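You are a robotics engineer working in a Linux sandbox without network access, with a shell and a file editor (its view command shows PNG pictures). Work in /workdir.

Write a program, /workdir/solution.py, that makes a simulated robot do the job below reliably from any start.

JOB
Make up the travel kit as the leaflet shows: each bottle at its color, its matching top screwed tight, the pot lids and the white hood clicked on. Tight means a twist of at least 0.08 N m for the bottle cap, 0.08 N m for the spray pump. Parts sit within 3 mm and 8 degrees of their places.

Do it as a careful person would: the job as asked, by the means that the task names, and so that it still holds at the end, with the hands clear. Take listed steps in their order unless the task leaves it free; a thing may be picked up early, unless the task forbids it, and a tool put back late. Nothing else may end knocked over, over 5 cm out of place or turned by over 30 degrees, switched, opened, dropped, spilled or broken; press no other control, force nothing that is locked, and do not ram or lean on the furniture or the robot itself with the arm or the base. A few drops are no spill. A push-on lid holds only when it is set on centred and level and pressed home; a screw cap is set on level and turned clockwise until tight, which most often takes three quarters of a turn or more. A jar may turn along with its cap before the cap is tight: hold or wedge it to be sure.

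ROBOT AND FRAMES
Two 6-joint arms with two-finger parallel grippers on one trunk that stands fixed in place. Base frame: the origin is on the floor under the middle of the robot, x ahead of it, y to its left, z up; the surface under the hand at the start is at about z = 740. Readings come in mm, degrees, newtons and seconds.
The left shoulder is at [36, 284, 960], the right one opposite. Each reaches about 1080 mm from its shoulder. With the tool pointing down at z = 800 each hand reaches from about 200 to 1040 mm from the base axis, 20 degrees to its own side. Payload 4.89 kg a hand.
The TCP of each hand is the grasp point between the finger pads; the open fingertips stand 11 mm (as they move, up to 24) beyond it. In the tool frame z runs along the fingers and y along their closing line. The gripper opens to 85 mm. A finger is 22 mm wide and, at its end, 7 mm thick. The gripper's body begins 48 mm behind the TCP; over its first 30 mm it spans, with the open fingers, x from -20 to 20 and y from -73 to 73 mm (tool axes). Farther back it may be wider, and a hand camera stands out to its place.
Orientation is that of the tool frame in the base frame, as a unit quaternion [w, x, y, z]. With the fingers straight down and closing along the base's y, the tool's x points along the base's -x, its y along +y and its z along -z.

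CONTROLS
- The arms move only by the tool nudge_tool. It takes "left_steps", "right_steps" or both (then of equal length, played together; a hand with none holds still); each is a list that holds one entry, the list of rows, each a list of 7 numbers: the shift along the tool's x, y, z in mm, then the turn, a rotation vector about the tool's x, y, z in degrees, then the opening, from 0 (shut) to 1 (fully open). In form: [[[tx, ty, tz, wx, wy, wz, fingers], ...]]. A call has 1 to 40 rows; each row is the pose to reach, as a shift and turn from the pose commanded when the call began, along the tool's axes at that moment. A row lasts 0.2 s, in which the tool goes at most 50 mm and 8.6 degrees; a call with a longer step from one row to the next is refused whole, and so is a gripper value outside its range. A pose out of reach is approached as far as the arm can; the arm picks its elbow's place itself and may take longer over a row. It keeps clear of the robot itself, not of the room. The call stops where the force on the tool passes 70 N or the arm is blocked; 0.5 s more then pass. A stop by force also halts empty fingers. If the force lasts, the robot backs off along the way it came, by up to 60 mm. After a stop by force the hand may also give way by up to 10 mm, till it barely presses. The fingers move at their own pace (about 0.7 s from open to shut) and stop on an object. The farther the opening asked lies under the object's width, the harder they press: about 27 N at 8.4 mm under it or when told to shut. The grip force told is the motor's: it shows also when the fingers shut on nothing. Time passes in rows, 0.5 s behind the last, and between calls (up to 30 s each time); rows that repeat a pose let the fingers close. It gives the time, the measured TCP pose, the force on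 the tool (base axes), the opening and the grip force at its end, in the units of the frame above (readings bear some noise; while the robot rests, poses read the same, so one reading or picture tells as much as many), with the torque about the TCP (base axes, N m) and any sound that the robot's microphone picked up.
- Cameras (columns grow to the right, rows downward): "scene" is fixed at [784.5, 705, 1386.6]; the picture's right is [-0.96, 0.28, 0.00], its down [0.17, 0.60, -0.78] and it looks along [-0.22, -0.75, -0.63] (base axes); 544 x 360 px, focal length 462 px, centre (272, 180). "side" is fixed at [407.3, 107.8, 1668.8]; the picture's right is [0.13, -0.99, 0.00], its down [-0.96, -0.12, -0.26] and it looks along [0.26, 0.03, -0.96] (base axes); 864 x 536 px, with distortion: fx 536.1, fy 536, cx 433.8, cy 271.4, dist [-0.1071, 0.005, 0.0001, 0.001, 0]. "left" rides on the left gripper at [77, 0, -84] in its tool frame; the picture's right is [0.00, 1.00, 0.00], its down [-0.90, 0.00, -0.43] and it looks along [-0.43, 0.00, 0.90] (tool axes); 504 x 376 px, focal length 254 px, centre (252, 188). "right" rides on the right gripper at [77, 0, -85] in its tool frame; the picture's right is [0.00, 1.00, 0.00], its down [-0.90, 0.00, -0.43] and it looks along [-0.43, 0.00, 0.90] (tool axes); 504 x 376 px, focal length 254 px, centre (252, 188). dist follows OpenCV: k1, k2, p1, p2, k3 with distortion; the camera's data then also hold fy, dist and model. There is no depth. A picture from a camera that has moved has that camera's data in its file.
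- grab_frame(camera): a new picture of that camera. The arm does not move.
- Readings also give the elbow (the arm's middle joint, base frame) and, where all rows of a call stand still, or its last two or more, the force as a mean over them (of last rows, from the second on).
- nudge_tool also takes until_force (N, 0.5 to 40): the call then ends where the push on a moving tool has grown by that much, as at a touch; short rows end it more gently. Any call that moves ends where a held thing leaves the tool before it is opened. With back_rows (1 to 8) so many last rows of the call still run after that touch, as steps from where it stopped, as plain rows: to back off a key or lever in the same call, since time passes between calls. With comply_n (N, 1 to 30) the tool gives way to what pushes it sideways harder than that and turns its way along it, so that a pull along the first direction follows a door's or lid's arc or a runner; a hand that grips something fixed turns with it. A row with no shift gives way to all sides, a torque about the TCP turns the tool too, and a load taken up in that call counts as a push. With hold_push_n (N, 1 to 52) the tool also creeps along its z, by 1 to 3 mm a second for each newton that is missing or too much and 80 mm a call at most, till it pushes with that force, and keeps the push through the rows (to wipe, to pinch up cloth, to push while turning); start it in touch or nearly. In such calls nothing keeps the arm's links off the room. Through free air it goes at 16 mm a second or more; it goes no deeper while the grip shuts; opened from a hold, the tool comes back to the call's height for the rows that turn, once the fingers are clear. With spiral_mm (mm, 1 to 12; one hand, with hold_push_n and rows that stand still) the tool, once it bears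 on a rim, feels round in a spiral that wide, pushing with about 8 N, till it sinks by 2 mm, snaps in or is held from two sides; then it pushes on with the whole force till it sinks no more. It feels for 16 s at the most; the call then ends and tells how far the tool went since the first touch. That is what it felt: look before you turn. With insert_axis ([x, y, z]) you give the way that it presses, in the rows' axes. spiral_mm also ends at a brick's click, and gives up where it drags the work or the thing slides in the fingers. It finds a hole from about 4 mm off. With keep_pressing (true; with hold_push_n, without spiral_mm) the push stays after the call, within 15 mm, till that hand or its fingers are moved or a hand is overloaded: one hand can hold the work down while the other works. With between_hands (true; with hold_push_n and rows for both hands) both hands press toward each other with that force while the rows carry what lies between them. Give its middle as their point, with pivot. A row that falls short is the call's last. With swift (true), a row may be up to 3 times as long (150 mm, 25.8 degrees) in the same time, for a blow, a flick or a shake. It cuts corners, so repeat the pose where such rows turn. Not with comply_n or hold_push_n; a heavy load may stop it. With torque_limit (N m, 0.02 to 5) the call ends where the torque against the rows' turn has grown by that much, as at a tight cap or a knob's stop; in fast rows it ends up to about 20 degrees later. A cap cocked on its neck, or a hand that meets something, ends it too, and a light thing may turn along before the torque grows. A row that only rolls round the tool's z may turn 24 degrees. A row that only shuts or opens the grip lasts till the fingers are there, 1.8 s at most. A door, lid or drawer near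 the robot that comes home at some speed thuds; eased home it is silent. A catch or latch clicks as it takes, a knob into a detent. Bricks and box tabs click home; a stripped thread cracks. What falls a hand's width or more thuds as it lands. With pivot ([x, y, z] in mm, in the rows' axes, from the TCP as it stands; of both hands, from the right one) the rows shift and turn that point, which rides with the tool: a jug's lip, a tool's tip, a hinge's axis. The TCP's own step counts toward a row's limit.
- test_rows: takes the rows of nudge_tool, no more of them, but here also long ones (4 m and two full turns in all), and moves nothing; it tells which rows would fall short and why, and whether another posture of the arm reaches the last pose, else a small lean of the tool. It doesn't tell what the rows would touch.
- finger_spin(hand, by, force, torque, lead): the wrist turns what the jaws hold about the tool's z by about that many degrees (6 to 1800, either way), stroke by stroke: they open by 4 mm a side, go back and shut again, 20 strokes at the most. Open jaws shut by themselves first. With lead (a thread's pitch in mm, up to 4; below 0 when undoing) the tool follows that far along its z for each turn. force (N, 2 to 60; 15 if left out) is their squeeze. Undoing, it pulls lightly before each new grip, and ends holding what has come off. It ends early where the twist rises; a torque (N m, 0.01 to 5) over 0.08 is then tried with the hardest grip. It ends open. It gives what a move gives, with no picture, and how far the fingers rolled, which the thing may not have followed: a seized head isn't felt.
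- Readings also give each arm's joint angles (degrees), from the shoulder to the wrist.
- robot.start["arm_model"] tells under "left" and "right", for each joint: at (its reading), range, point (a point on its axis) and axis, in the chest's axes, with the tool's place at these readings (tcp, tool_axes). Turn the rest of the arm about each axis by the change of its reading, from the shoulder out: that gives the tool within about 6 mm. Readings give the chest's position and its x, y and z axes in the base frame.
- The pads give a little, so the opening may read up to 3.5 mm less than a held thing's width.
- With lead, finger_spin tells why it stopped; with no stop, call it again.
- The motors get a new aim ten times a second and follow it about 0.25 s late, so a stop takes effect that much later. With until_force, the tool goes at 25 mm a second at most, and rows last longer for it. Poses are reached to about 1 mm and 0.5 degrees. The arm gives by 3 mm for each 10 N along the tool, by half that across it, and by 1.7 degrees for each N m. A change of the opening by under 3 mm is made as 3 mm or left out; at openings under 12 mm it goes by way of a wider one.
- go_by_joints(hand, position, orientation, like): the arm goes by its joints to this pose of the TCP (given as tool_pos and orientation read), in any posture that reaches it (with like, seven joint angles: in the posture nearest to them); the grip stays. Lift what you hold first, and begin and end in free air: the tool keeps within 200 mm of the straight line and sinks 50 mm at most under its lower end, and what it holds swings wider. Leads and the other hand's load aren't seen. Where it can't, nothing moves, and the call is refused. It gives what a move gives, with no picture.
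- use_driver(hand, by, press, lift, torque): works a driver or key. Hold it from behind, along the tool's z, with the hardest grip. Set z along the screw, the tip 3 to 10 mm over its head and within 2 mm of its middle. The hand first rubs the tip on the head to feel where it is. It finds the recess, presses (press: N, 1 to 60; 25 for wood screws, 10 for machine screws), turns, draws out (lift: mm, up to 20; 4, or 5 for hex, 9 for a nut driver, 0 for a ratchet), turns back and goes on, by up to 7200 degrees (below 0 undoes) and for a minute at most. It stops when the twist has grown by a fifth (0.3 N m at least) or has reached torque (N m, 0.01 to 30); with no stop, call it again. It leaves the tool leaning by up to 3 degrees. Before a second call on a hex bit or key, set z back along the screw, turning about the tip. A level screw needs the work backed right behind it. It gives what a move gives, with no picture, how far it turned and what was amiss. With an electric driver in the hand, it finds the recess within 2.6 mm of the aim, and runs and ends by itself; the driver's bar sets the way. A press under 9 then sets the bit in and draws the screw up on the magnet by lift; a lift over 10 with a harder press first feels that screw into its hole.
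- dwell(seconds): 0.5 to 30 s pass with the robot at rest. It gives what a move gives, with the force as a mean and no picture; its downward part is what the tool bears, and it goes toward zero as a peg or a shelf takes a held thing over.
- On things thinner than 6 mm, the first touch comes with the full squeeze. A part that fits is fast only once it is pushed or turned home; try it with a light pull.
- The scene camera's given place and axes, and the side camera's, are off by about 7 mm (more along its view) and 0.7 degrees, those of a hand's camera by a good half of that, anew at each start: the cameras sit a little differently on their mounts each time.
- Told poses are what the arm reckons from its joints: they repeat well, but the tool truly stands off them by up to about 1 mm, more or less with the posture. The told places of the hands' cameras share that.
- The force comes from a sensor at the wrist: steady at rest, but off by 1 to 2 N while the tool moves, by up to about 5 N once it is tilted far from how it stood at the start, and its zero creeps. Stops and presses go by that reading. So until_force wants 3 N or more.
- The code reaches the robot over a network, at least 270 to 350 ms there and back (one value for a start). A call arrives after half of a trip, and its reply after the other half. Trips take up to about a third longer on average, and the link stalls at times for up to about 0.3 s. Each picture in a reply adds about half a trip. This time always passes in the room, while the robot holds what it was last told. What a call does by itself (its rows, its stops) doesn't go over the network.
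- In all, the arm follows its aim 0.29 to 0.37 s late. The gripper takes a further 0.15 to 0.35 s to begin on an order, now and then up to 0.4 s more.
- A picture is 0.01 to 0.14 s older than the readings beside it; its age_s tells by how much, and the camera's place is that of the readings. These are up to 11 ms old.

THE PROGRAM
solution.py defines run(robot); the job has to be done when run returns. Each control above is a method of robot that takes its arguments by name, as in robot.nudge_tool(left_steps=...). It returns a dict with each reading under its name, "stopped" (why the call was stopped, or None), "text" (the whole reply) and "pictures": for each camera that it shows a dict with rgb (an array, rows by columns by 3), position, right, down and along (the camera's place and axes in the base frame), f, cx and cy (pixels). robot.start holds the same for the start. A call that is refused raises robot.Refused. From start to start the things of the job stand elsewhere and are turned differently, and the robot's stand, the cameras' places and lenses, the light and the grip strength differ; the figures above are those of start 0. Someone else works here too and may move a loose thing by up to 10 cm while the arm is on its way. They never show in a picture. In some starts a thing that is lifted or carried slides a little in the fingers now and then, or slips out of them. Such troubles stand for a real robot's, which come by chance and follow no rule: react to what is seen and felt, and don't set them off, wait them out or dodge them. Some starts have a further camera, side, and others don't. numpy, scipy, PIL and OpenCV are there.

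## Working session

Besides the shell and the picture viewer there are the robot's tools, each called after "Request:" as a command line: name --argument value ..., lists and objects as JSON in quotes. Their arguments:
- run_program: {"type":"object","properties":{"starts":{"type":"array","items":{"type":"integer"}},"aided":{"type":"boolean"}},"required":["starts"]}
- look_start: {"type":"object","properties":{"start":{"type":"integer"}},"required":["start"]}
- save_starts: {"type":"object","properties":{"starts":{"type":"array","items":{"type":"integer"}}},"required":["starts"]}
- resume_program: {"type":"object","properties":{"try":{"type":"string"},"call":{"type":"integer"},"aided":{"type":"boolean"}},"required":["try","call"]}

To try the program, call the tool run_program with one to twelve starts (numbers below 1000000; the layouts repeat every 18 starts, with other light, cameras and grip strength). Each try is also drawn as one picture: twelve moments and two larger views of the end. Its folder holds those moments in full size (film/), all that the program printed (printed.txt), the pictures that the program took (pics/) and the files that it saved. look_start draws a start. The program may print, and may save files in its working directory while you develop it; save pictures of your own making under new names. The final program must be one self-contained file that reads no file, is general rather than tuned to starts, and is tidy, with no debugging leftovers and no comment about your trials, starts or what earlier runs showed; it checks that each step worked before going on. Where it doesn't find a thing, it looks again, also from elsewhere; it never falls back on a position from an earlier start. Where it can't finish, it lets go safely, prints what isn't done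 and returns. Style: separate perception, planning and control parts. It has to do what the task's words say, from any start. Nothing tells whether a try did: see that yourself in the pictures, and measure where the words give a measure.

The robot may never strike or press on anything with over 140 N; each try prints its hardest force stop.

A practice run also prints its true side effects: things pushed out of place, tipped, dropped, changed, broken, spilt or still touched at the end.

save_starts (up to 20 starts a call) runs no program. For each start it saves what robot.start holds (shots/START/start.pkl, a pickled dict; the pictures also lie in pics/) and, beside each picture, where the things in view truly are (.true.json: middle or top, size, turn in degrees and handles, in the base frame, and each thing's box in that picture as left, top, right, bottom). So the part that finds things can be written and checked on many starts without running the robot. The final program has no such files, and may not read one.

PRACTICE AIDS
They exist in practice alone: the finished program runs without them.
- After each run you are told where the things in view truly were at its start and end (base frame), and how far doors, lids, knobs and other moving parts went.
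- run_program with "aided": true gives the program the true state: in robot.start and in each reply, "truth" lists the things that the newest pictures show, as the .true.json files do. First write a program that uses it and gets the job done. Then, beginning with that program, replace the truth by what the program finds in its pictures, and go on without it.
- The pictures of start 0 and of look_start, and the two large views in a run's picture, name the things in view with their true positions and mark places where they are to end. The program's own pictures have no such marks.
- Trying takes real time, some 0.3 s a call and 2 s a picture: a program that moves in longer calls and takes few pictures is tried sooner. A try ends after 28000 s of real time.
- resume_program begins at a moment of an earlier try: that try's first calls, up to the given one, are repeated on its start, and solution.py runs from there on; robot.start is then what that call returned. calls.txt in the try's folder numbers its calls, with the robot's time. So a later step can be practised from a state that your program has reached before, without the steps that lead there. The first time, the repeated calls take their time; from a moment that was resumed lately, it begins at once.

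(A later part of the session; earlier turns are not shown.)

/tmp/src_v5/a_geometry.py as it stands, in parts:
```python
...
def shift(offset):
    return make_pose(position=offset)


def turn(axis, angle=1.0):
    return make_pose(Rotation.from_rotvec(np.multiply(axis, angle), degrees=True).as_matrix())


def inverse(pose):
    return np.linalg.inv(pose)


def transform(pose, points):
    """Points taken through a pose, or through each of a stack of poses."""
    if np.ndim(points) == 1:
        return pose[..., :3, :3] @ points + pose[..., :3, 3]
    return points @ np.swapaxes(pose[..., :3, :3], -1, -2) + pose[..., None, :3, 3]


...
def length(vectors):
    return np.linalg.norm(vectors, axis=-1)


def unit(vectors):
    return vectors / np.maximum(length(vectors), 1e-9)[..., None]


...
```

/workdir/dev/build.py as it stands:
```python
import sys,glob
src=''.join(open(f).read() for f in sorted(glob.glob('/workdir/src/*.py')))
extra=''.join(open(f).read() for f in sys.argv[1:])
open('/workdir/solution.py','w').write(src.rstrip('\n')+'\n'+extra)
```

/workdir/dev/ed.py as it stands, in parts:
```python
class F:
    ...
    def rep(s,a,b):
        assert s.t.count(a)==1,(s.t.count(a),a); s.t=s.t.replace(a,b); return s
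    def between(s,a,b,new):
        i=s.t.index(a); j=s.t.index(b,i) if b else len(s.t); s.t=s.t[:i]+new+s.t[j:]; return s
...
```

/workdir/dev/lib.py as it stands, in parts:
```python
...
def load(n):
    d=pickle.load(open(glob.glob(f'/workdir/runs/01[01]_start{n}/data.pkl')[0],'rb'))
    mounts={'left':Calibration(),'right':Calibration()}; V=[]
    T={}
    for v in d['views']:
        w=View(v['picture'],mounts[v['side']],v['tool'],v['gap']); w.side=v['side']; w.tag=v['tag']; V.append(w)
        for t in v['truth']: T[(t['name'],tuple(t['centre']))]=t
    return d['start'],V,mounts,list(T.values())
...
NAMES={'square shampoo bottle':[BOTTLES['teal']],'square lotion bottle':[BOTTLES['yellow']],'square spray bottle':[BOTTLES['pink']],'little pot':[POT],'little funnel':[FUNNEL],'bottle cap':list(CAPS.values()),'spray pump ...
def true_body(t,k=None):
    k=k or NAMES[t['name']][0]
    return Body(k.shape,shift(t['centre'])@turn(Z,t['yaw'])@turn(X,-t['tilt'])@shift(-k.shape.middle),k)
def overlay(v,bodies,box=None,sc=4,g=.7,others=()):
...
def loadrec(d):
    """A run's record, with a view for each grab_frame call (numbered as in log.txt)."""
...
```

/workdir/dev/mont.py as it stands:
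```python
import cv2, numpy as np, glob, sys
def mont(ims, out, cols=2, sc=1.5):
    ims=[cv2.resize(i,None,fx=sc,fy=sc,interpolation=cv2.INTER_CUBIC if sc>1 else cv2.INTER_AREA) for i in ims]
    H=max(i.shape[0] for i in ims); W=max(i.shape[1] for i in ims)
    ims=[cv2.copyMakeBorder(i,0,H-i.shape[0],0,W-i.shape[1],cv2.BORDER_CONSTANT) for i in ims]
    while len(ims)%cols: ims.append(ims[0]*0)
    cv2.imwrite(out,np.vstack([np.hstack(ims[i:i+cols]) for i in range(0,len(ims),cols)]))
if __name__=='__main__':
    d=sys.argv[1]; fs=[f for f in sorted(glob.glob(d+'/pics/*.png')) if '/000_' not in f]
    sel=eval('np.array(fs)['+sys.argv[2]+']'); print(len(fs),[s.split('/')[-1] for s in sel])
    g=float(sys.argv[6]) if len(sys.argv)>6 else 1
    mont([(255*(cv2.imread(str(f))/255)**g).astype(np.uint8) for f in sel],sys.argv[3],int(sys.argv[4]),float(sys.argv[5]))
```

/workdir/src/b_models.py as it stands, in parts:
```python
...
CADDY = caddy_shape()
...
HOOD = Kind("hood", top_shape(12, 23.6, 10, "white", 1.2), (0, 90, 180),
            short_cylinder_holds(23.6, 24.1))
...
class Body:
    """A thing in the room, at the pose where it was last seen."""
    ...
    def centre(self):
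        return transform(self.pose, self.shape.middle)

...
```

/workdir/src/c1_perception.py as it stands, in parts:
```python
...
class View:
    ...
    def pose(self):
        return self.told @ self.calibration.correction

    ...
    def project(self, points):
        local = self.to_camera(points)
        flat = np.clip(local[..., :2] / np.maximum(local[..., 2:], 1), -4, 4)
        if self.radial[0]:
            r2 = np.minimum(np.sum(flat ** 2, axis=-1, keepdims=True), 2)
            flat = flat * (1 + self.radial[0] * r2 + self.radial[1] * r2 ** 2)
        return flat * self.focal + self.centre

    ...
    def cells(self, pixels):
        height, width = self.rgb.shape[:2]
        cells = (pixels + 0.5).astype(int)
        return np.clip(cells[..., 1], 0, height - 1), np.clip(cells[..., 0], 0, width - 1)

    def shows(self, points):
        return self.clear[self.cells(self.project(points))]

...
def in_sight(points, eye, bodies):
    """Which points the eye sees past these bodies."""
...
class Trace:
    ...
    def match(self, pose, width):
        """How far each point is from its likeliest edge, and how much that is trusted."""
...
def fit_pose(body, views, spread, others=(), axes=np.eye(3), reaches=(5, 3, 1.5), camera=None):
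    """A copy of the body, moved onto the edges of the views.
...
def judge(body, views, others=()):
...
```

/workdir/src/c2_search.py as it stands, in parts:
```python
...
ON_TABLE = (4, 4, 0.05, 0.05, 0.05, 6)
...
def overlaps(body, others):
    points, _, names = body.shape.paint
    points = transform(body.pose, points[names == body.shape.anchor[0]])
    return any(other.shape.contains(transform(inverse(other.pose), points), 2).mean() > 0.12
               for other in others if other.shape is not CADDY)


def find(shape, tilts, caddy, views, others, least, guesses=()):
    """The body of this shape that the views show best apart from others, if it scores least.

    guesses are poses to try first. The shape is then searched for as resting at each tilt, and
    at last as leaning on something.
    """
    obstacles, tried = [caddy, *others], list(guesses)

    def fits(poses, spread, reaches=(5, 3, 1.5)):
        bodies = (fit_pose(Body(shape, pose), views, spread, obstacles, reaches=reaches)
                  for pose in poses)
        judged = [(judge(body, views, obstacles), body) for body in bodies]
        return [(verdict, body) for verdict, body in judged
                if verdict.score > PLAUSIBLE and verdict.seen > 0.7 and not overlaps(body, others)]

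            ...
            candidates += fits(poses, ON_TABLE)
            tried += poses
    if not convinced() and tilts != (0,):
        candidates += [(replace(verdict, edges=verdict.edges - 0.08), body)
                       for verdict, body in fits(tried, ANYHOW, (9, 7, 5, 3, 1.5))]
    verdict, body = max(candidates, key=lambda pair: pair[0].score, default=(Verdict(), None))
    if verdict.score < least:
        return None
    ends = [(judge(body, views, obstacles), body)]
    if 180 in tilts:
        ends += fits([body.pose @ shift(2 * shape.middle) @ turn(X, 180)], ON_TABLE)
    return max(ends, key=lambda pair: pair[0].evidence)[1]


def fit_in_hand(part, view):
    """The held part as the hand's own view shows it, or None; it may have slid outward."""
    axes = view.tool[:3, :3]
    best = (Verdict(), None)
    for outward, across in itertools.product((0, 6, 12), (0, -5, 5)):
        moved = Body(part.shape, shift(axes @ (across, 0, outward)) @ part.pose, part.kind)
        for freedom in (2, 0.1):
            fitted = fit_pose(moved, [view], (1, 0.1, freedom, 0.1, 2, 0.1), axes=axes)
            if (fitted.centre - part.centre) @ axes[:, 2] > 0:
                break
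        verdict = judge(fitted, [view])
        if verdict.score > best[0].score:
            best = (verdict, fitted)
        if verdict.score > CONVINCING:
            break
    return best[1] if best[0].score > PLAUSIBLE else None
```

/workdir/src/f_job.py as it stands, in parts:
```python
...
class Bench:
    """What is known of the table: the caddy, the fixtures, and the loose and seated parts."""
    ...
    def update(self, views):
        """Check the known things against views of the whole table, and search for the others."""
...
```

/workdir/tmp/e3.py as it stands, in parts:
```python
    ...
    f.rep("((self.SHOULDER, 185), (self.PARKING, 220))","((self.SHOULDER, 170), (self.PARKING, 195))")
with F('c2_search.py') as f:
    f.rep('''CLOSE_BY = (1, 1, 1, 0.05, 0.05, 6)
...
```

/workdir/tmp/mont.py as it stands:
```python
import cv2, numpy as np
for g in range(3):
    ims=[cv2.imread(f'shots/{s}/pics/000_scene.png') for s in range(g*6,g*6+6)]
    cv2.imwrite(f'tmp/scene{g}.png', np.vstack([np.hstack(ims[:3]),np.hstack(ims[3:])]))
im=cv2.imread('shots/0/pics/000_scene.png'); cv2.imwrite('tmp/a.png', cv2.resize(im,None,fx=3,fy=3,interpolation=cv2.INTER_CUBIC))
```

```bash
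cd /workdir; for s in 134 135 138 141; do echo "== $s"; grep -n -B9 -A3 SETBACK runs/031_start$s/log.txt | cut -c1-230; done
```

```text
== 134
167-[281 838]   carried err [-0.1  1.  -0.5] tilt 0
168-[281 838]   caddy e0.70 c0.89 s0.3 d [ 0.6 -0.1 -0. ] yaw -135.08
169-[281 838]   track pot True e0.68 c0.90 s0.6 d [-0.7 -0.3  0. ] err [ 0.4  1.1 -0.1] tilt 0
170-[284 845]   feel 4 True above goal [ 0.4 -0.   7.3] F [ 0.3 -0.1  1. ]
171-[288 850]   track pot lid confirm e0.87 c0.98 s1.0 d [-0.3  0.7  0. ] err [-1.   1.8 -0.4] tilt 0
172-[291 861]     nudge_tool ['heard: snap']
173-[291 861]   feel 27.0 True above goal [-0.6 -0.2 20.6] F [-0.7  0.1  2.8]
174-[294 864]   track pot lid confirm e0.88 c0.98 s1.0 d [0.1 0.2 0. ] err [-1.5  2.  -0.4] tilt 0
175-[294 864] PLAN funnel 0.2s direct cost 3.7 arm 0 w 35 open 50 lean/yaw [(0, 23), (0, 132)] tip [ 0.   0.  31.5]
176:[296 870] SETBACK the funnel is not where it was
177-[296 870]   track funnel confirm e0.10 c0.00 s0.8 d [0. 0. 0.] err [45.9 84.5  9.6] tilt 68
178-[312 906]   track funnel False e0.09 c0.00 s1.8 d [0. 0. 0.] err [45.9 84.5  9.6] tilt 68
179-[312 906] survey 1s 6 3 funnel [ -36. -139.   12.] t69 0.78 MISSING []
== 135
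56-[120 269]   feel 5 False above goal [ 0.2 -0.1 -0.3] F [1.4 0.5 0.7]
57-[121 269]   track teal cap confirm e0.80 c0.99 s1.0 d [-0.8  0.2  0. ] err [-1.4 -0.1 -1.4] tilt 0
58-[122 271]   grip True 26.9 32.1
59-[123 273]   feel 4 True above goal [ 0.2 -0.1  2.1] F [1.3 0.5 1.1]
60-[124 333]     finger_spin ['fingers rolled: 737.0', 'strokes: 7', 'stopped: the twist at the wrist rose to the torque asked for']
61-[127 336]   track teal cap confirm e0.74 c0.98 s1.0 d [ 0.3 -0.5  0. ] err [-1.  -0.  -0.6] tilt 0
62-[127 336] PLAN yellow cap 0.1s direct cost 2.8 arm 0 w 27 open 42 lean/yaw [(0, 61), (0, 138)] tip [0.  0.  2.5]
63-[129 342]   track yellow cap confirm e0.95 c0.98 s1.0 d [ 0.1 -0.2  0. ] err [-0.4  0.2 -0.1] tilt 0
64-[131 347]   feel 5 False above goal [-0.  -0.1 -0.2] F [ 0.2  0.3 -0.7]
65:[132 347] SETBACK the yellow cap is not where it was
66-[132 347]   track yellow cap confirm e0.02 c0.00 s1.0 d [0. 0. 0.] err [-3.4 68.2 -0.1] tilt 0
67-[145 370]   track yellow cap False e0.01 c0.00 s2.0 d [0. 0. 0.] err [-3.4 68.2 -0.1] tilt 0
68-[145 370] survey 1s 6 3 spray pump [122. -43.  13.] t90 0.77; funnel [-187. -104.   22.] t0 0.75; pot lid [ 172. -157.    6.] t0 0.87; pot lid [  17. -125.    6.] t0 0.84; pot [ -54. -182.   13.] t0 0.76; pot [ -91. -100.   13.
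== 138
133-[227 710]   carried err [ 0.1 -1.4 -0.2] tilt 180
134-[227 710]   caddy e0.83 c0.97 s0.7 d [-0.   0.2  0. ] yaw -135.50
135-[227 710]   track spray pump True e0.63 c0.90 s0.6 d [0.4 0.2 0. ] err [ 0.2 -0.2 -0.1] tilt 0
136-[230 716]   feel 4 True above goal [ 0.6 -0.  24.1] F [-0.7  0.5  1.2]
137-[231 734]     nudge_tool ['the right tool went since the first touch: [-1.6, -0.4, 0.0]']
138-[231 734]   seek 3.5 z 878.7
139-[234 738]   feel 4 True above goal [ 0.1 -0.5 23.9] F [-0.3  0.4  0.7]
140-[235 756]     nudge_tool ['the right tool went since the first touch: [-3.3, 4.3, 0.7]']
141-[235 756]   seek 6 z 879.4
142:[236 757] SETBACK the hood stops 19 mm above its place
143-[240 774]   feel 4 True above goal [-0.1  0.2  1.8] F [ 0.2 -0.5  1.1]
144-[255 803] survey 1s 6 3 funnel [-217.  -55.   22.] t0 0.76; pot lid [ 106. -160.    6.] t0 0.91; pot lid [ 187. -146.    6.] t0 0.88; pot [-207. -136.   13.] t0 0.77; pot [ -28. -101.   13.] t0 0.75; hood [  19. -170.   12.] t
145-[255 803] TRUTH (pump hood t180 ok)
--
191-[323 946]   feel 4 True above goal [ 0.3 -0.4  6.1] F [-1.   0.3  0.6]
192-[326 949]   track pot confirm e0.79 c0.99 s0.7 d [0.2 1.1 0. ] err [-0.   0.2  0.2] tilt 0
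193-[326 949] PLAN pot 0.1s direct cost 3.1 arm 1 w 37 open 52 lean/yaw [(0, -79), (0, 141)] tip [ 0.   0.  12.5]
194-[329 957]   track pot confirm e0.70 c0.89 s0.8 d [ 0.3 -0.7  0. ] err [ 0.4 -0.4  0.2] tilt 0
195-[331 962]   feel 5 False above goal [-0.1 -0.   0.3] F [-0.3  0.9  0.5]
196-[332 962]   track pot confirm e0.72 c0.73 s0.8 d [0.4 0.3 0. ] err [ 0.8 -0.1  0.2] tilt 0
197-[333 965]   grip True 37.6 25.5
198-[334 965]   track pot True e0.74 c0.81 s0.6 d [0.3 0.5 0. ] err [ 0.5 -0.1 -0.8] tilt 0
199-[335 968]     nudge_tool ['stopped in row 7 (right hand): the held thing left the tool; the commanded pose is now the measured one']
200:[335 968] SETBACK stopped in row 7 (right hand): the held thing left the tool
201-[350 995] survey 1s 6 3 funnel [-218.  -56.   22.] t0 0.76; pot lid [ 106. -161.    6.] t0 0.90; pot lid [ 187. -147.    6.] t0 0.88; pot [-215. -123.   13.] t0 0.77 MISSING []
202-[350 995] inspect teal cap [-0.9 -0.6  0.5] 0.62 s3.1; yellow cap [-0.2 -0.9  0.9] 0.64 s3.2; hood [-0.7  0.2  0.6] 0.78 s3.3; pot [-0.8 -0.3  0.9] 0.80 s3.3
203-[350 995] PLAN pot 0.1s direct cost 3.8 arm 1 w 37 open 52 lean/yaw [(0, -65), (0, 111)] tip [ 2.   0.  12.5]
== 141
96-[179 521]   feel 5 False above goal [ 0.1 -0.5 -0.3] F [-0.6  0.2  0.3]
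97-[180 521]   track spray pump confirm e0.59 c0.93 s0.6 d [ 0.2 -0.1  0. ] err [ 0.1  1.2 -0.8] tilt 0
98-[181 523]   grip True 25.9 29.7
99-[182 524]   feel 4 True above goal [ 0.2 -0.5  2.4] F [-0.1  0.2  1.1]
100-[183 585]     finger_spin ['fingers rolled: 717.0', 'strokes: 7', 'stopped: the twist at the wrist rose to the torque asked for']
101-[186 588]   track spray pump confirm e0.58 c0.95 s0.6 d [-1.2  0.5  0. ] err [0.3 0.7 0. ] tilt 0
102-[186 588] PLAN hood 0.1s direct cost 1.6 arm 1 w 24 open 39 lean/yaw [(0, -79), (0, 134)] tip [0.  0.  4.5]
103-[188 593]   track hood confirm e0.54 c0.99 s1.0 d [0.1 0.4 0. ] err [ 0.4  1.3 -0.2] tilt 0
104-[190 598]   feel 5 False above goal [ 0.2  0.  -0.6] F [ 0.6 -0.2  0.8]
105:[191 598] SETBACK the hood is not where it was
106-[191 598]   track hood confirm e0.07 c0.00 s1.0 d [0. 0. 0.] err [66.4 22.3 -0.2] tilt 0
107-[205 623]   track hood False e0.01 c0.00 s4.0 d [0. 0. 0.] err [66.4 22.3 -0.2] tilt 0
108-[205 623] survey 1s 6 3 funnel [-244. -112.   22.] t0 0.69; pot lid [ 131. -171.    6.] t0 0.86; pot lid [  88. -106.    6.] t0 0.81; pot [ -28. -175.   13.] t0 0.73; pot [-104. -112.   13.] t0 0.71; hood [ 206. -109.   12.] t
--
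134-[241 700]   feel 4 True above goal [0.3 0.1 6.1] F [ 0.2 -0.4  0.7]
135-[244 703]   track pot confirm e0.80 c0.98 s0.7 d [0.4 0.7 0. ] err [-0.5  1.5  0.2] tilt 0
136-[244 703] PLAN pot 0.1s direct cost 3.1 arm 1 w 37 open 52 lean/yaw [(0, -75), (0, 129)] tip [ 0.   0.  12.5]
137-[247 710]   track pot confirm e0.70 c0.93 s0.8 d [-0.1 -0.2  0. ] err [0.1 1.1 0.3] tilt 0
138-[249 715]   feel 5 False above goal [ 0.3  0.2 -0.1] F [0.1 0.6 0.3]
139-[250 715]   track pot confirm e0.70 c0.80 s0.8 d [ 0.4 -0.1  0. ] err [0.5 1.1 0.3] tilt 0
140-[251 718]   grip True 37.6 29.0
141-[252 718]   track pot True e0.76 c0.68 s0.6 d [0.2 0.  0. ] err [-0.4  1.3 -0.7] tilt 0
142-[253 722]     nudge_tool ['stopped in row 14 (right hand): the held thing left the tool; the commanded pose is now the measured one']
143:[253 722] SETBACK stopped in row 14 (right hand): the held thing left the tool
144-[268 746] survey 1s 6 3 funnel [-243. -112.   22.] t0 0.70; pot lid [ 132. -169.    6.] t0 0.86; pot lid [  89. -105.    6.] t0 0.81; pot [   6. -117.   13.] t0 0.72 MISSING []
145-[268 746] inspect teal cap [-0.7 -0.   0.3] 0.56 s3.9; yellow cap [-0.2 -1.   0.3] 0.56 s4.1; hood [-0.6 -0.1  0.3] 0.78 s3.0; pot [-1.1 -0.2  0.8] 0.79 s3.9
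146-[268 746] PLAN pot 0.1s direct cost 3.4 arm 1 w 37 open 52 lean/yaw [(0, 70), (0, 159)] tip [ 0.   0.  12.5]
```

```bash
cd /workdir; sed -n '1,8p;108,186p' runs/031_start138/log.txt | cut -c1-260
```

```text
[18 41]   feel 5 False above goal [ 0.5 -0.1  0.1] F [-0.7  0.1  0.9]
[21 49]   feel 5 False above goal [0.2 0.3 0. ] F [ 0.  -0.4  0.6]
[22 49] cal 1 e0.87 c1.00 s6.0 [ 683.6 -147.5  740.2] [-1.2 -0.5 -3.7]
[39 94]   feel 5 False above goal [-0.1 -0.1  0.4] F [ 0.  -0.3  0.2]
[42 103]   feel 5 False above goal [ 0.4 -0.6 -0.1] F [ 0.  -0.4  0.1]
[43 103] cal 0 e0.82 c0.99 s6.0 [ 683.6 -146.9  739.9] [-0.4  1.7  0.4]
[58 135] survey 8s 6 2 teal bottle [-194.   12.   39.] t0 0.64; yellow bottle [-126.  -70.   39.] t0 0.65; pink bottle [-130.   12.   39.] t0 0.59; spray pump [113.  21.  13.] t90 0.63; funnel [-218.  -54.   22.] t0 0.71; pot lid [ 105. -161.    6.] t0 0.90; p
[58 135] TRUTH (spray pump t90 ok) | pump hood true [116.  66.  12.] t0; got (([-0.,  0., -0.]), 180)
[191 639]   feel 5 False above goal [-0.3  0.4  0.2] F [0.6 2.9 1. ]
[192 639]   track hood confirm e0.00 c0.00 s0.0 d [0. 0. 0.] err [-0.5 -0.5 -0.3] tilt 0
[193 642]   grip True 23.9 26.1
[194 642]   track hood False e0.00 c0.00 s0.0 d [0. 0. 0.] err [-0.8  0.  -0.3] tilt 0
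[196 647]   inhand e0.56 c0.92 s0.7 (([-0., -0., -0.]), ([-0. , -2.4,  0. ]), 'err [ 0.7 -0.7  0.1] tilt 90', 'err [ 0.7 -0.7  0.1] tilt 90')
[196 647]   carried err [ 0.7 -0.8  0.2] tilt 90
[198 653]   feel 3.5 True above goal [-1.2  0.2  6.4] F [-1.  -2.3 -2.4]
[201 656]   track hood True e0.67 c0.99 s1.0 d [ 3.4 -0.   0. ] err [ 1.2 -0.6 -0.1] tilt 90
[201 656] PLAN hood 0.2s STAGE 0 cost 5.1 arm 1 w 24 open 39 lean/yaw [(45, 89), (45, 120)] tip [-2.   0.  10.5]
[204 665]   track hood confirm e0.82 c0.99 s1.0 d [-0.9  0.6  0. ] err [ 0.3 -0.  -0.1] tilt 90
[206 670]   feel 5 False above goal [-0.  -0.1 -0. ] F [0.4 1.7 4.1]
[207 670]   track hood confirm e0.72 c0.99 s1.0 d [-0.1  0.4  0. ] err [ 0.2  0.4 -0.1] tilt 90
[208 672]   grip True 23.2 26.2
[209 672]   track hood True e0.62 c0.99 s0.5 d [ 0.  -0.2  0. ] err [ 0.1 -0.4 -0.1] tilt 90
[211 677]   inhand e0.75 c0.72 s0.6 (([-0.2,  0. , -0. ]), ([ 0. ,  0.7, -0. ]), 'err [-0.3 -0.3  0. ] tilt 180', 'err [-0.2 -0.4  0.2] tilt 180')
[211 677]   carried err [-0.2 -0.4  0.5] tilt 180
[213 682]   feel 3.5 True above goal [0.1 0.3 6.2] F [ 0.2  0.3 -2.8]
[216 686]   track hood True e0.75 c0.99 s1.0 d [ 1.8 -1.   0. ] err [ 1.7 -1.7 -0.3] tilt 180
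[216 686] PLAN hood 0.1s direct cost 1.6 arm 1 w 24 open 39 lean/yaw [(0, -39), (0, 135)] tip [0.  0.  6.5]
[219 695]   track hood confirm e0.71 c0.79 s1.0 d [-1.   1.6  0. ] err [ 0.7 -0.  -0.3] tilt 180
[221 700]   feel 5 False above goal [ 0.2  0.3 -0.1] F [-0.3 -0.3  0.2]
[222 700]   track hood confirm e0.76 c0.89 s1.0 d [-0.1  0.3  0. ] err [ 0.5  0.3 -0.3] tilt 180
[223 702]   grip True 23.9 25.6
[224 702]   track hood True e0.67 c0.73 s0.5 d [-1.1  0.9  0. ] err [-1.2  0.1 -0.3] tilt 180
[227 710]   inhand e0.57 c0.98 s0.5 (([ 0.2,  0. , -0. ]), ([-0. ,  1.5,  0. ]), 'err [ 0.  -1.4 -0.2] tilt 180', 'err [-0.1 -1.2 -0.2] tilt 180')
[227 710]   carried err [ 0.1 -1.4 -0.2] tilt 180
[227 710]   caddy e0.83 c0.97 s0.7 d [-0.   0.2  0. ] yaw -135.50
[227 710]   track spray pump True e0.63 c0.90 s0.6 d [0.4 0.2 0. ] err [ 0.2 -0.2 -0.1] tilt 0
[230 716]   feel 4 True above goal [ 0.6 -0.  24.1] F [-0.7  0.5  1.2]
[231 734]     nudge_tool ['the right tool went since the first touch: [-1.6, -0.4, 0.0]']
[231 734]   seek 3.5 z 878.7
[234 738]   feel 4 True above goal [ 0.1 -0.5 23.9] F [-0.3  0.4  0.7]
[235 756]     nudge_tool ['the right tool went since the first touch: [-3.3, 4.3, 0.7]']
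[235 756]   seek 6 z 879.4
[236 757] SETBACK the hood stops 19 mm above its place
[240 774]   feel 4 True above goal [-0.1  0.2  1.8] F [ 0.2 -0.5  1.1]
[255 803] survey 1s 6 3 funnel [-217.  -55.   22.] t0 0.76; pot lid [ 106. -160.    6.] t0 0.91; pot lid [ 187. -146.    6.] t0 0.88; pot [-207. -136.   13.] t0 0.77; pot [ -28. -101.   13.] t0 0.75; hood [  19. -170.   12.] t180 0.76 MISSING []
[255 803] TRUTH (pump hood t180 ok)
[255 803] inspect teal cap [-0.9 -0.4  0.2] 0.60 s3.1; yellow cap [-0.2 -0.7  0.5] 0.69 s3.0; spray pump [-0.1 -0.1  0.6] 0.59 s2.1
[255 803] PLAN hood 0.5s STAGE 90 cost 6.5 arm 1 w 24 open 39 lean/yaw [(45, 161), (45, -180)] tip [ 2.   0.  12.5]
[257 814]   track hood confirm e0.80 c0.92 s1.0 d [-0.3  0.   0. ] err [-0.7 -0.  -0.3] tilt 180
[259 819]   feel 5 False above goal [ 0.2 -0.2 -0.4] F [ 1.   3.5 -1.8]
[260 819]   track hood confirm e0.65 c0.55 s1.0 d [-0.2  0.1  0. ] err [-0.8  0.  -0.3] tilt 180
[262 823]   grip True 23.6 25.4
[263 823]   track hood False e0.56 c0.14 s0.6 d [0. 0. 0.] err [-0.6 -0.  -0.3] tilt 180
[265 828]   inhand e0.75 c0.97 s0.7 (([-1.,  0., -0.]), ([ 0. , -2.9, -0. ]), 'err [ 0.1 -0.2  0.6] tilt 90', 'err [ 0.9 -0.1 -0.1] tilt 90')
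[265 828]   carried err [ 0.2 -0.2  0.9] tilt 90
[267 833]   feel 3.5 True above goal [ 0.1 -0.3  7.2] F [-2.5 -4.2  3.3]
[270 836]   track hood True e0.80 c0.97 s1.0 d [ 0.3 -3.   0. ] err [ 0.2 -0.4 -0.1] tilt 90
[270 836] PLAN hood 0.2s STAGE 0 cost 5.7 arm 1 w 24 open 39 lean/yaw [(45, 0), (45, 120)] tip [-2.   0.  10.5]
[273 845]   track hood confirm e0.78 c0.98 s1.0 d [0.6 0.5 0. ] err [ 0.9  0.1 -0.1] tilt 90
[275 850]   feel 5 False above goal [ 0.4 -0.2 -0.1] F [ 1.2  3.6 -1. ]
[276 850]   track hood confirm e0.83 c0.99 s1.0 d [-0.9  0.4  0. ] err [-0.   0.5 -0.1] tilt 90
[278 854]   grip True 23.9 26.3
[279 854]   track hood True e0.58 c0.94 s0.6 d [0.8 0.  0. ] err [ 0.2 -0.1 -1.1] tilt 89
[282 864]   inhand e0.81 c0.79 s0.6 (([-0.,  0., -0.]), ([ 0. ,  4.7, -0. ]), 'err [-0.6 -0.3 -0.6] tilt 1', 'err [-0.6 -0.4 -0.5] tilt 1')
[282 864]   carried err [-0.2 -0.9 -0.7] tilt 1
[284 869]   feel 3.5 True above goal [0.  0.8 6.7] F [-0.1  0.4 -2.9]
[287 872]   track hood True e0.74 c0.99 s1.0 d [ 1.2 -0.1  0. ] err [ 1.5 -0.4 -0.3] tilt 0
[287 872] PLAN hood 0.1s direct cost 1.7 arm 1 w 24 open 39 lean/yaw [(0, 74), (0, 106)] tip [0.  0.  6.5]
[289 876]   track hood confirm e0.86 c0.99 s1.0 d [-0.7  0.4  0. ] err [ 0.8  0.1 -0.3] tilt 0
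[291 882]   feel 5 False above goal [0.6 0.4 0.3] F [-0.5  0.3  0.1]
[292 882]   track hood confirm e0.85 c0.99 s1.0 d [-0.1  0.2  0. ] err [ 0.7  0.3 -0.3] tilt 0
[293 884]   grip True 23.9 25.9
[294 884]   track hood True e0.74 c0.99 s0.5 d [-0.3 -0.9  0. ] err [ 0.1 -0.5 -0.3] tilt 0
[296 888]   inhand e0.72 c0.99 s0.5 (([-0.2,  0.1, -0. ]), ([-0. ,  0.2,  0. ]), 'err [-0.1 -0.4 -0.4] tilt 0', 'err [ 0.  -0.5 -0.3] tilt 0')
[296 888]   carried err [ 0.  -0.6 -0.7] tilt 0
[296 888]   caddy e0.84 c0.98 s0.7 d [ 0.2 -0.3  0. ] yaw -135.48
[296 888]   track spray pump True e0.60 c0.92 s0.6 d [-0.  -0.3  0. ] err [0.3 0.6 0.5] tilt 0
[299 896]   feel 4 True above goal [0.2 0.1 9.5] F [-0.5  0.   1. ]
[303 901]   track hood confirm e0.89 c0.99 s1.0 d [-0.3  0.5  0. ] err [-0.   0.1  2. ] tilt 0
[306 913]     nudge_tool ['heard: snap']
[306 913]   feel 27.0 True above goal [ 1.1  0.3 17.8] F [-1.6 -0.1  3.8]
[309 916]   track hood confirm e0.87 c0.99 s1.0 d [0.7 0.  0. ] err [ 0.  -0.2 -0. ] tilt 0
[309 916] PLAN pot 0.2s direct cost 3.1 arm 1 w 37 open 52 lean/yaw [(0, -60), (0, 137)] tip [ 0.   0.  12.5]
[312 924]   track pot confirm e0.72 c0.92 s0.8 d [ 0.4 -0.4  0. ] err [ 0.4 -0.3  0.4] tilt 0
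[314 929]   feel 5 False above goal [-0.   0.1 -0.9] F [-0.1  0.9 -0.6]
[315 929]   track pot confirm e0.73 c0.68 s0.8 d [0.3 0.1 0. ] err [ 0.7 -0.2  0.4] tilt 0
[316 932]   grip True 37.6 26.2
```

```bash
cd /workdir; grep -h -o "[a-z ]* true \[[^]]*\] t[0-9]*; got [^|]*" runs/0[23]*/log.txt | grep -v None | grep -E "\((\[ ?-?[0-3]\., +-?[0-3]\., +-?[0-3]\.\])" | cut -c1-120 | head -20; grep -l "hood true" runs/*/log.txt; grep -c "hood t180 ok" runs/*/log.txt | grep -v ":0"; sed -n 100,110p runs/031_start138/log.txt | cut -c1-200
```

```text
 square shampoo bottle true [-37.  26.  48.] t61; got (([ 1.,  1., -3.]), 73) 
 pump hood true [148.  79.  12.] t0; got (([ 0., -1., -0.]), 180)
 pump hood true [148.  79.  12.] t0; got (([ 0., -1., -0.]), 180)
 pump hood true [152.  82.  12.] t0; got (([-1., -0., -0.]), 180)
 pump hood true [151.  83.  12.] t0; got (([-1., -0., -0.]), 180)
 pump hood true [116.  66.  12.] t0; got (([-0.,  0., -0.]), 180)
runs/028_start102/log.txt
runs/031_start138/log.txt
runs/028_start102/log.txt:1
runs/031_start138/log.txt:1
[180 561]   feel 5 False above goal [ 0.  -0.1 -0.1] F [-0.2  0.5  0.6]
[181 561]   track spray pump confirm e0.65 c0.93 s0.6 d [ 0.4 -0.4  0. ] err [ 0.4 -0.  -0.9] tilt 0
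[182 564]   grip True 26.8 25.3
[183 565]   feel 4 True above goal [ 0.  -0.1  2.6] F [-0.6  0.8  1.6]
[184 627]     finger_spin ['fingers rolled: 732.0', 'strokes: 7', 'stopped: the twist at the wrist rose to the torque asked for']
[187 630]   track spray pump confirm e0.66 c0.96 s0.6 d [-0.2 -0.4  0. ] err [-0.1 -0.6 -0.1] tilt 0
[187 630] PLAN hood 0.6s STAGE 90 cost 8.8 arm 1 w 24 open 39 lean/yaw [(35, -143), (55, -90)] tip [ 0.   0.  10.5]
[189 634]   track hood confirm e0.56 c0.99 s0.9 d [-0.5 -0.7  0. ] err [-0.5 -0.5 -0.3] tilt 0
[191 639]   feel 5 False above goal [-0.3  0.4  0.2] F [0.6 2.9 1. ]
[192 639]   track hood confirm e0.00 c0.00 s0.0 d [0. 0. 0.] err [-0.5 -0.5 -0.3] tilt 0
[193 642]   grip True 23.9 26.1
```

```bash
cd /workdir; cat > tmp/h138.py <<'E'
exec(open('/workdir/dev/lib.py').read())
st,rec,V,caddy=loadrec('031_start138')
ims=[]
for ks in ([k for k in V if 43<k<=58]+[k for k in V if 186<=k<=190],[k for k in V if 240<k<=257]):
    row=[]
    for k in ks:
        v=V[k]; T=[t for t in v.truth if t['name']=='pump hood']
        if not T: continue
        b=true_body(T[0])
        if not v.shows(b.centre[None]).all(): continue
        a=fit_pose(b,[v],ON_TABLE); f=fit_pose(Body(b.shape,b.pose@shift(2*b.shape.middle)@turn(X,180)),[v],ON_TABLE)
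        print(k,T[0]['tilt'],'dist %.0f'%length(b.centre-v.pose[:3,3]),judge(a,[v]),judge(f,[v]))
        row.append(overlay(v,[],(b.centre,26,220),g=1))
    ims.append(np.hstack((row+[row[0]*0]*5)[:5]))
cv2.imwrite('tmp/m.png',np.vstack(ims))
E
python3 tmp/h138.py
```

```text
45 0 dist 302 Verdict(edges=np.float64(0.7404351555115652), colour=np.float64(0.9885075907553396), seen=np.float64(1.0), evidence=np.float64(17.465127639104995)) Verdict(edges=np.float64(0.5895491420668295), colour=np.float64(0.9882031560733618), seen=np.float64(1.0), evidence=np.float64(13.54703140708924))
47 0 dist 350 Verdict(edges=np.float64(0.7062155693200417), colour=np.float64(0.9910025395585235), seen=np.float64(1.0), evidence=np.float64(15.951095182685929)) Verdict(edges=np.float64(0.5691118523555205), colour=np.float64(0.9910025395585235), seen=np.float64(1.0), evidence=np.float64(12.215858746531005))
58 0 dist 311 Verdict(edges=np.float64(0.7641826990668243), colour=np.float64(0.9926323577181085), seen=np.float64(1.0), evidence=np.float64(22.700826636579347)) Verdict(edges=np.float64(0.5776079955678827), colour=np.float64(0.9933774834437086), seen=np.float64(1.0), evidence=np.float64(15.717210972749244))
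187 0 dist 236 Verdict(edges=np.float64(0.8147669261384691), colour=np.float64(0.9887640449438202), seen=np.float64(1.0), evidence=np.float64(23.661204086713745)) Verdict(edges=np.float64(0.5903591385703736), colour=np.float64(0.9873417721518988), seen=np.float64(1.0), evidence=np.float64(15.645552922987067))
189 0 dist 163 Verdict(edges=np.float64(0.6119135663661254), colour=np.float64(0.9925923164869319), seen=np.float64(1.0), evidence=np.float64(15.722628328283712)) Verdict(edges=np.float64(0.5299408693175732), colour=np.float64(0.993465948305773), seen=np.float64(1.0), evidence=np.float64(14.338299843381659))
247 180 dist 303 Verdict(edges=np.float64(0.8162188624480023), colour=np.float64(0.8531208224594593), seen=np.float64(1.0), evidence=np.float64(30.638034054754083)) Verdict(edges=np.float64(0.7156908531176591), colour=np.float64(0.8281072719739033), seen=np.float64(1.0), evidence=np.float64(18.88734962387031))
249 180 dist 287 Verdict(edges=np.float64(0.8201000530665586), colour=np.float64(0.7221045026296302), seen=np.float64(1.0), evidence=np.float64(29.54776905185103)) Verdict(edges=np.float64(0.7245198572178219), colour=np.float64(0.6898777303652147), seen=np.float64(1.0), evidence=np.float64(18.2502901534431))
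251 180 dist 379 Verdict(edges=np.float64(0.7877825106634841), colour=np.float64(0.9003141856427943), seen=np.float64(1.0), evidence=np.float64(30.779323161062166)) Verdict(edges=np.float64(0.6572955083026782), colour=np.float64(0.8612107973187993), seen=np.float64(1.0), evidence=np.float64(17.47845450680396))
257 180 dist 154 Verdict(edges=np.float64(0.7929955498372987), colour=np.float64(0.9177631952859073), seen=np.float64(1.0), evidence=np.float64(35.00042310729083)) Verdict(edges=np.float64(0.731095330686427), colour=np.float64(0.9196250462170803), seen=np.float64(1.0), evidence=np.float64(21.701172064003636))
```

View /workdir/tmp/m.png

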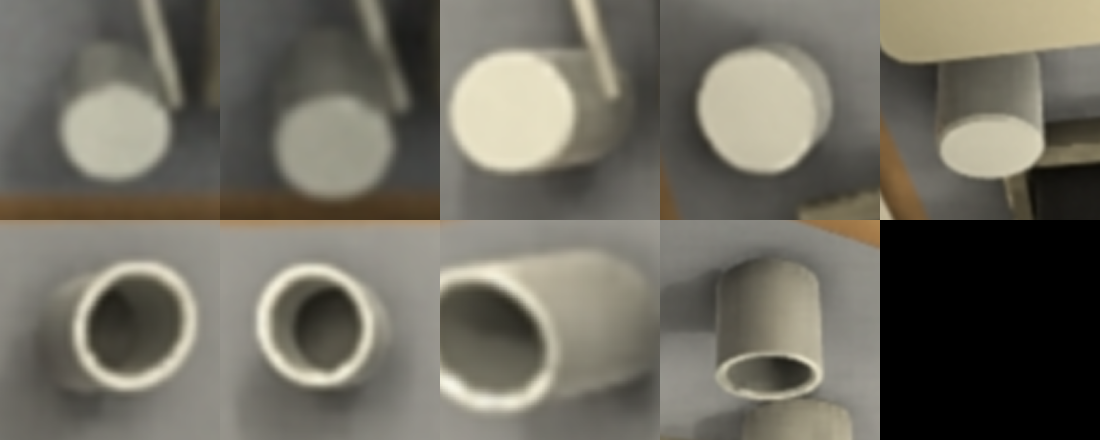

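```bash
cd /workdir; cat > tmp/h138b.py <<'E'
exec(open('/workdir/dev/lib.py').read())
st,rec,V,caddy=loadrec('031_start138')
vs=[V[k] for k in V if 43<k<=58]
b=Bench(); b.caddy=caddy
_j=judge
def judge(body,views,others=()):
    r=_j(body,views,others)
    if body.shape is HOOD.shape: print(transform(inverse(caddy.pose),body.centre),'%.0f'%body.tilt,'e%.2f c%.2f s%.1f ev%.1f'%(r.edges,r.colour,r.seen,r.evidence),overlaps(body,[o for o in others if o.shape is not CADDY]))
    return r
b.update(vs)
print([(p.kind.name,round(p.tilt)) for p in b.loose],[transform(inverse(caddy.pose),f.centre) for f in b.fixtures])
E
python3 tmp/h138b.py
```

```text
[115.71  65.75  11.82] 0 e0.63 c0.98 s3.0 ev39.2 False
[-132.29 -179.36   11.8 ] 0 e0.23 c0.78 s2.3 ev-15.2 False
[-196.43 -179.48   11.81] 0 e0.24 c0.74 s2.0 ev-11.2 False
[-157.56 -187.56   11.8 ] 0 e0.25 c0.75 s2.0 ev-10.9 False
[216.97  80.81  11.8 ] 0 e0.32 c0.38 s0.8 ev-2.2 False
[115.71  65.75  11.82] 0 e0.63 c0.98 s3.0 ev39.2 False
[115.52  65.39  11.83] 180 e0.56 c0.99 s3.0 ev38.2 False
[('teal bottle', 0), ('yellow bottle', 0), ('pink bottle', 0), ('spray pump', 90), ('funnel', 0), ('pot lid', 0), ('pot lid', 0), ('teal cap', 0), ('yellow cap', 0), ('pot', 0), ('pot', 0), ('hood', 0)] [array([-302.74,   20.47,   13.  ]), array([198.2 ,  51.37,  28.01])]
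```

```bash
cd /workdir; cat > tmp/mouth.py <<'E'
exec(open('/workdir/dev/lib.py').read())
import re,collections
def ratio(body,view,others):
    outline,facing,_=body.shape.marks[-1]; mid=outline.mean(0); eye=view.pose[:3,3]
    if (body.pose[:3,:3]@facing)@unit(eye-transform(body.pose,mid))<0.5: return None
    rings=[transform(body.pose,mid+(outline-mid)*k) for k in (0.3,0.6,1.04,1.12)]
    pts=np.vstack(rings)
    if not view.shows(pts).all() or in_sight(pts,eye,others).mean()<0.9: return None
    val=view.rgb.max(-1)[view.cells(view.project(pts))].reshape(4,-1)
    return np.median(val[:2])/np.median(val[2:].max(0))
R=collections.defaultdict(list)
runs=sorted(glob.glob('/workdir/runs/*/cal.pkl'))[int(sys.argv[1])::2]
for d in runs:
    n=d.split('/')[-2]
    try: st,rec,V,caddy=loadrec(n)
    except Exception as e: continue
    done=set()
    for l in open(f'/workdir/runs/{n}/log.txt'):
        m=re.match(r'\[(\d+) \d+\] survey \d+s (\d+)',l)
        if not m or len(done)>40: continue
        for k in [i for i in V if i<=int(m[1])][-int(m[2]):]:
            if k in done or not V[k].truth: continue
            done.add(k); v=V[k]
            bodies=[(t,true_body(t)) for t in v.truth if t['name'] in NAMES]
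            for t,b in bodies:
                if t['name'] not in('bottle cap','pump hood','pot lid','little pot') or t['centre'][2]>762: continue
                if 5<t['tilt']<175 and abs(t['tilt']-90)>5: continue
                o=[x for _,x in bodies if x is not b]+[caddy]
                a=fit_pose(b,[v],ON_TABLE,o)
                if judge(a,[v],o).edges<0.45: continue
                f=Body(b.shape,a.pose@shift(2*b.shape.middle)@turn(X,180))
                for nm,x in(('open',a),('closed',f)):
                    r=ratio(x,v,o)
                    if r is not None: R[t['name'],'lying' if abs(t['tilt']-90)<6 else 'standing',nm].append(r)
pickle.dump(dict(R),open(f'/workdir/tmp/mouth{sys.argv[1]}.pkl','wb'))
E
export OMP_NUM_THREADS=1; (python3 tmp/mouth.py 0 & python3 tmp/mouth.py 1; wait); python3 - <<'E'
import pickle,numpy as np
np.set_printoptions(precision=2,suppress=True)
A,B=[pickle.load(open(f'/workdir/tmp/mouth{i}.pkl','rb')) for i in(0,1)]
for k in sorted(set(A)|set(B)):
    v=A.get(k,[])+B.get(k,[]); print(k,len(v),np.percentile(v,[0,2,10,50,90,98,100]))
E
```

```text
Traceback (most recent call last):
  File "<stdin>", line 3, in <module>
FileNotFoundError: [Errno 2] No such file or directory: '/workdir/tmp/mouth0.pkl'
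```

```bash
cd /workdir; free -g | head -2; ls -laS runs/*/rec.pkl | head -3; export OMP_NUM_THREADS=1; sed -i "s/^    n=d.split('\/')\[-2\]/    n=d.split('\/')[-2]; st=rec=V=v=None\n    if os.path.getsize(d.replace('cal.pkl','rec.pkl'))>1.6e8: continue/; s/^import re,collections/import re,collections,os/" tmp/mouth.py; python3 tmp/mouth.py 0; echo rc $?; python3 - <<'E'
import pickle,numpy as np
np.set_printoptions(precision=2,suppress=True)
A,B=[pickle.load(open(f'/workdir/tmp/mouth{i}.pkl','rb')) for i in(0,1)]
for k in sorted(set(A)|set(B)):
    v=A.get(k,[])+B.get(k,[]); print(k,len(v),np.percentile(v,[0,2,10,50,90,98,100]))
E
```

```text
               total        used        free      shared  buff/cache   available
Mem:               3           0           1           0           1           3
-rw-r--r-- 1 agent agent 298844403 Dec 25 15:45 runs/018_start53/rec.pkl
-rw-r--r-- 1 agent agent 290180850 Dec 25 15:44 runs/018_start52/rec.pkl
-rw-r--r-- 1 agent agent 223015120 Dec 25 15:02 runs/018_start57/rec.pkl
rc 0
('bottle cap', 'standing', 'closed') 641 [0.99 1.   1.   1.01 1.03 1.04 1.06]
('bottle cap', 'standing', 'open') 19 [0.12 0.13 0.19 0.4  0.48 0.48 0.48]
('little pot', 'standing', 'open') 928 [0.16 0.2  0.22 0.29 0.41 0.47 0.5 ]
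('pot lid', 'standing', 'closed') 797 [1.02 1.03 1.04 1.05 1.07 1.09 1.1 ]
('pump hood', 'standing', 'closed') 414 [0.98 0.99 1.   1.02 1.06 1.09 1.11]
('pump hood', 'standing', 'open') 5 [0.21 0.21 0.21 0.29 0.36 0.39 0.4 ]
```

```bash
cd /workdir; python3 - <<'E'
import sys; sys.path.insert(0,'/workdir/dev')
from ed import F
with F('c2_search.py') as f:
    f.rep('''def find(shape, tilts''','''def hollowness(body, views, others):
    """How much darker than its rim the body's mouth looks; below 0 it looks like a closed end."""
    total = 0.0
    for view, (outline, facing, _) in itertools.product(views, body.shape.marks):
        middle, eye = outline.mean(axis=0), view.pose[:3, 3]
        rings = transform(body.pose, middle + np.kron([[0.3], [0.6], [1.04], [1.12]],
                                                      outline - middle))
        if (body.pose[:3, :3] @ facing @ unit(eye - rings[0]) > 0.5 and view.shows(rings).all()
                and in_sight(rings, eye, others).mean() > 0.9):
            light = view.rgb[view.cells(view.project(rings))].max(axis=1).reshape(4, -1) + 1
            total += 0.8 - np.median(light[:2]) / np.median(light[2:].max(axis=0))
    return total


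def find(shape, tilts''')
    f.between('    ends = [(judge(body, views, obstacles), body)]','def fit_in_hand','''    if 180 not in tilts:
        return body
    ends = [(judge(body, views, obstacles), body),
            *fits([body.pose @ shift(2 * shape.middle) @ turn(X, 180)], ON_TABLE)]
    return max(ends, key=lambda end: end[0].evidence + 60 * hollowness(end[1], views, obstacles))[1]


''')
E
cat >> tmp/h138b.py <<'E'
for p in b.loose:
    o=b.bodies(p); f=Body(p.shape,p.pose@shift(2*p.shape.middle)@turn(X,180))
    if 180 in p.kind.tilts: print(p.kind.name,'%.2f %.2f'%(hollowness(p,vs,o),hollowness(f,vs,o)),'%.0f %.0f'%(_j(p,vs,o).evidence,_j(fit_pose(f,vs,ON_TABLE,o),vs,o).evidence))
E
python3 tmp/h138b.py | tail -11;  awk 'length>100' src/*.py; cat dev/drop.py
```

```text
[115.52  65.39  11.83] 180 e0.56 c0.99 s3.0 ev38.2 False
[('teal bottle', 0), ('yellow bottle', 0), ('pink bottle', 0), ('spray pump', 90), ('funnel', 0), ('pot lid', 0), ('pot lid', 0), ('teal cap', 0), ('yellow cap', 0), ('pot', 0), ('pot', 0), ('hood', 0)] [array([-302.74,   20.47,   13.  ]), array([198.2 ,  51.37,  28.01])]
spray pump 0.00 0.00 82 -58
funnel 1.12 0.00 122 -38
pot lid 0.00 -0.50 72 51
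pot lid 0.00 -0.54 74 54
teal cap 0.00 -0.89 82 61
yellow cap 0.00 -0.63 72 50
pot 0.94 0.00 139 20
pot 2.72 0.00 289 28
hood 0.00 -0.68 39 38

# ---- development only: drop each part once on its way
_DROPPED=set(); _RNG=[None]
_carry=Job.carry
def _carry2(s,target):
    h,load=s.hand,s.held; step=s.bench.next_step()
    if _RNG[0] is None: _RNG[0]=np.random.default_rng(int(abs(h.pose[0,3]*1000)))
    if step in _DROPPED: return _carry(s,target)
    _DROPPED.add(step)
    route=plan_route(h.model,s.bench.airspace(),h.aim,raised(target@inverse(load.in_hand),LOOK_HEIGHT+15),np.vstack([gripper_points(round(h.gap)),load.points]))
    poses=h._divide([*route,route[-1]],32); k=int(_RNG[0].integers(0,min(len(poses)-1,16))); poses=(poses+[poses[-1]]*4)[:k+4]
    rows=[[*(inverse(h.aim)@p)[:3,3].tolist(),*rotation_vector(inverse(h.aim)@p).tolist(),0. if i<k else (load.width+10)/85] for i,p in enumerate(poses)]
    h._call(s.robot.nudge_tool,**{h.side+'_steps':[rows]}); h.aim=poses[-1].copy()
    _log('DROP',load.part.kind.name,'row',k,'at',transform(inverse(s.bench.caddy.pose),transform(poses[k+1]@load.in_hand,load.part.shape.middle)).round())
    raise Setback('dropped on purpose')
Job.carry=_carry2
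ATTEMPTS=6
```

```bash
cd /workdir; python3 dev/build.py dev/hook.py; rm -f runs/01[0-9]_start*/rec.pkl runs/02[0-4]_start*/rec.pkl; du -sh runs
```

```text
5.7G	runs
```

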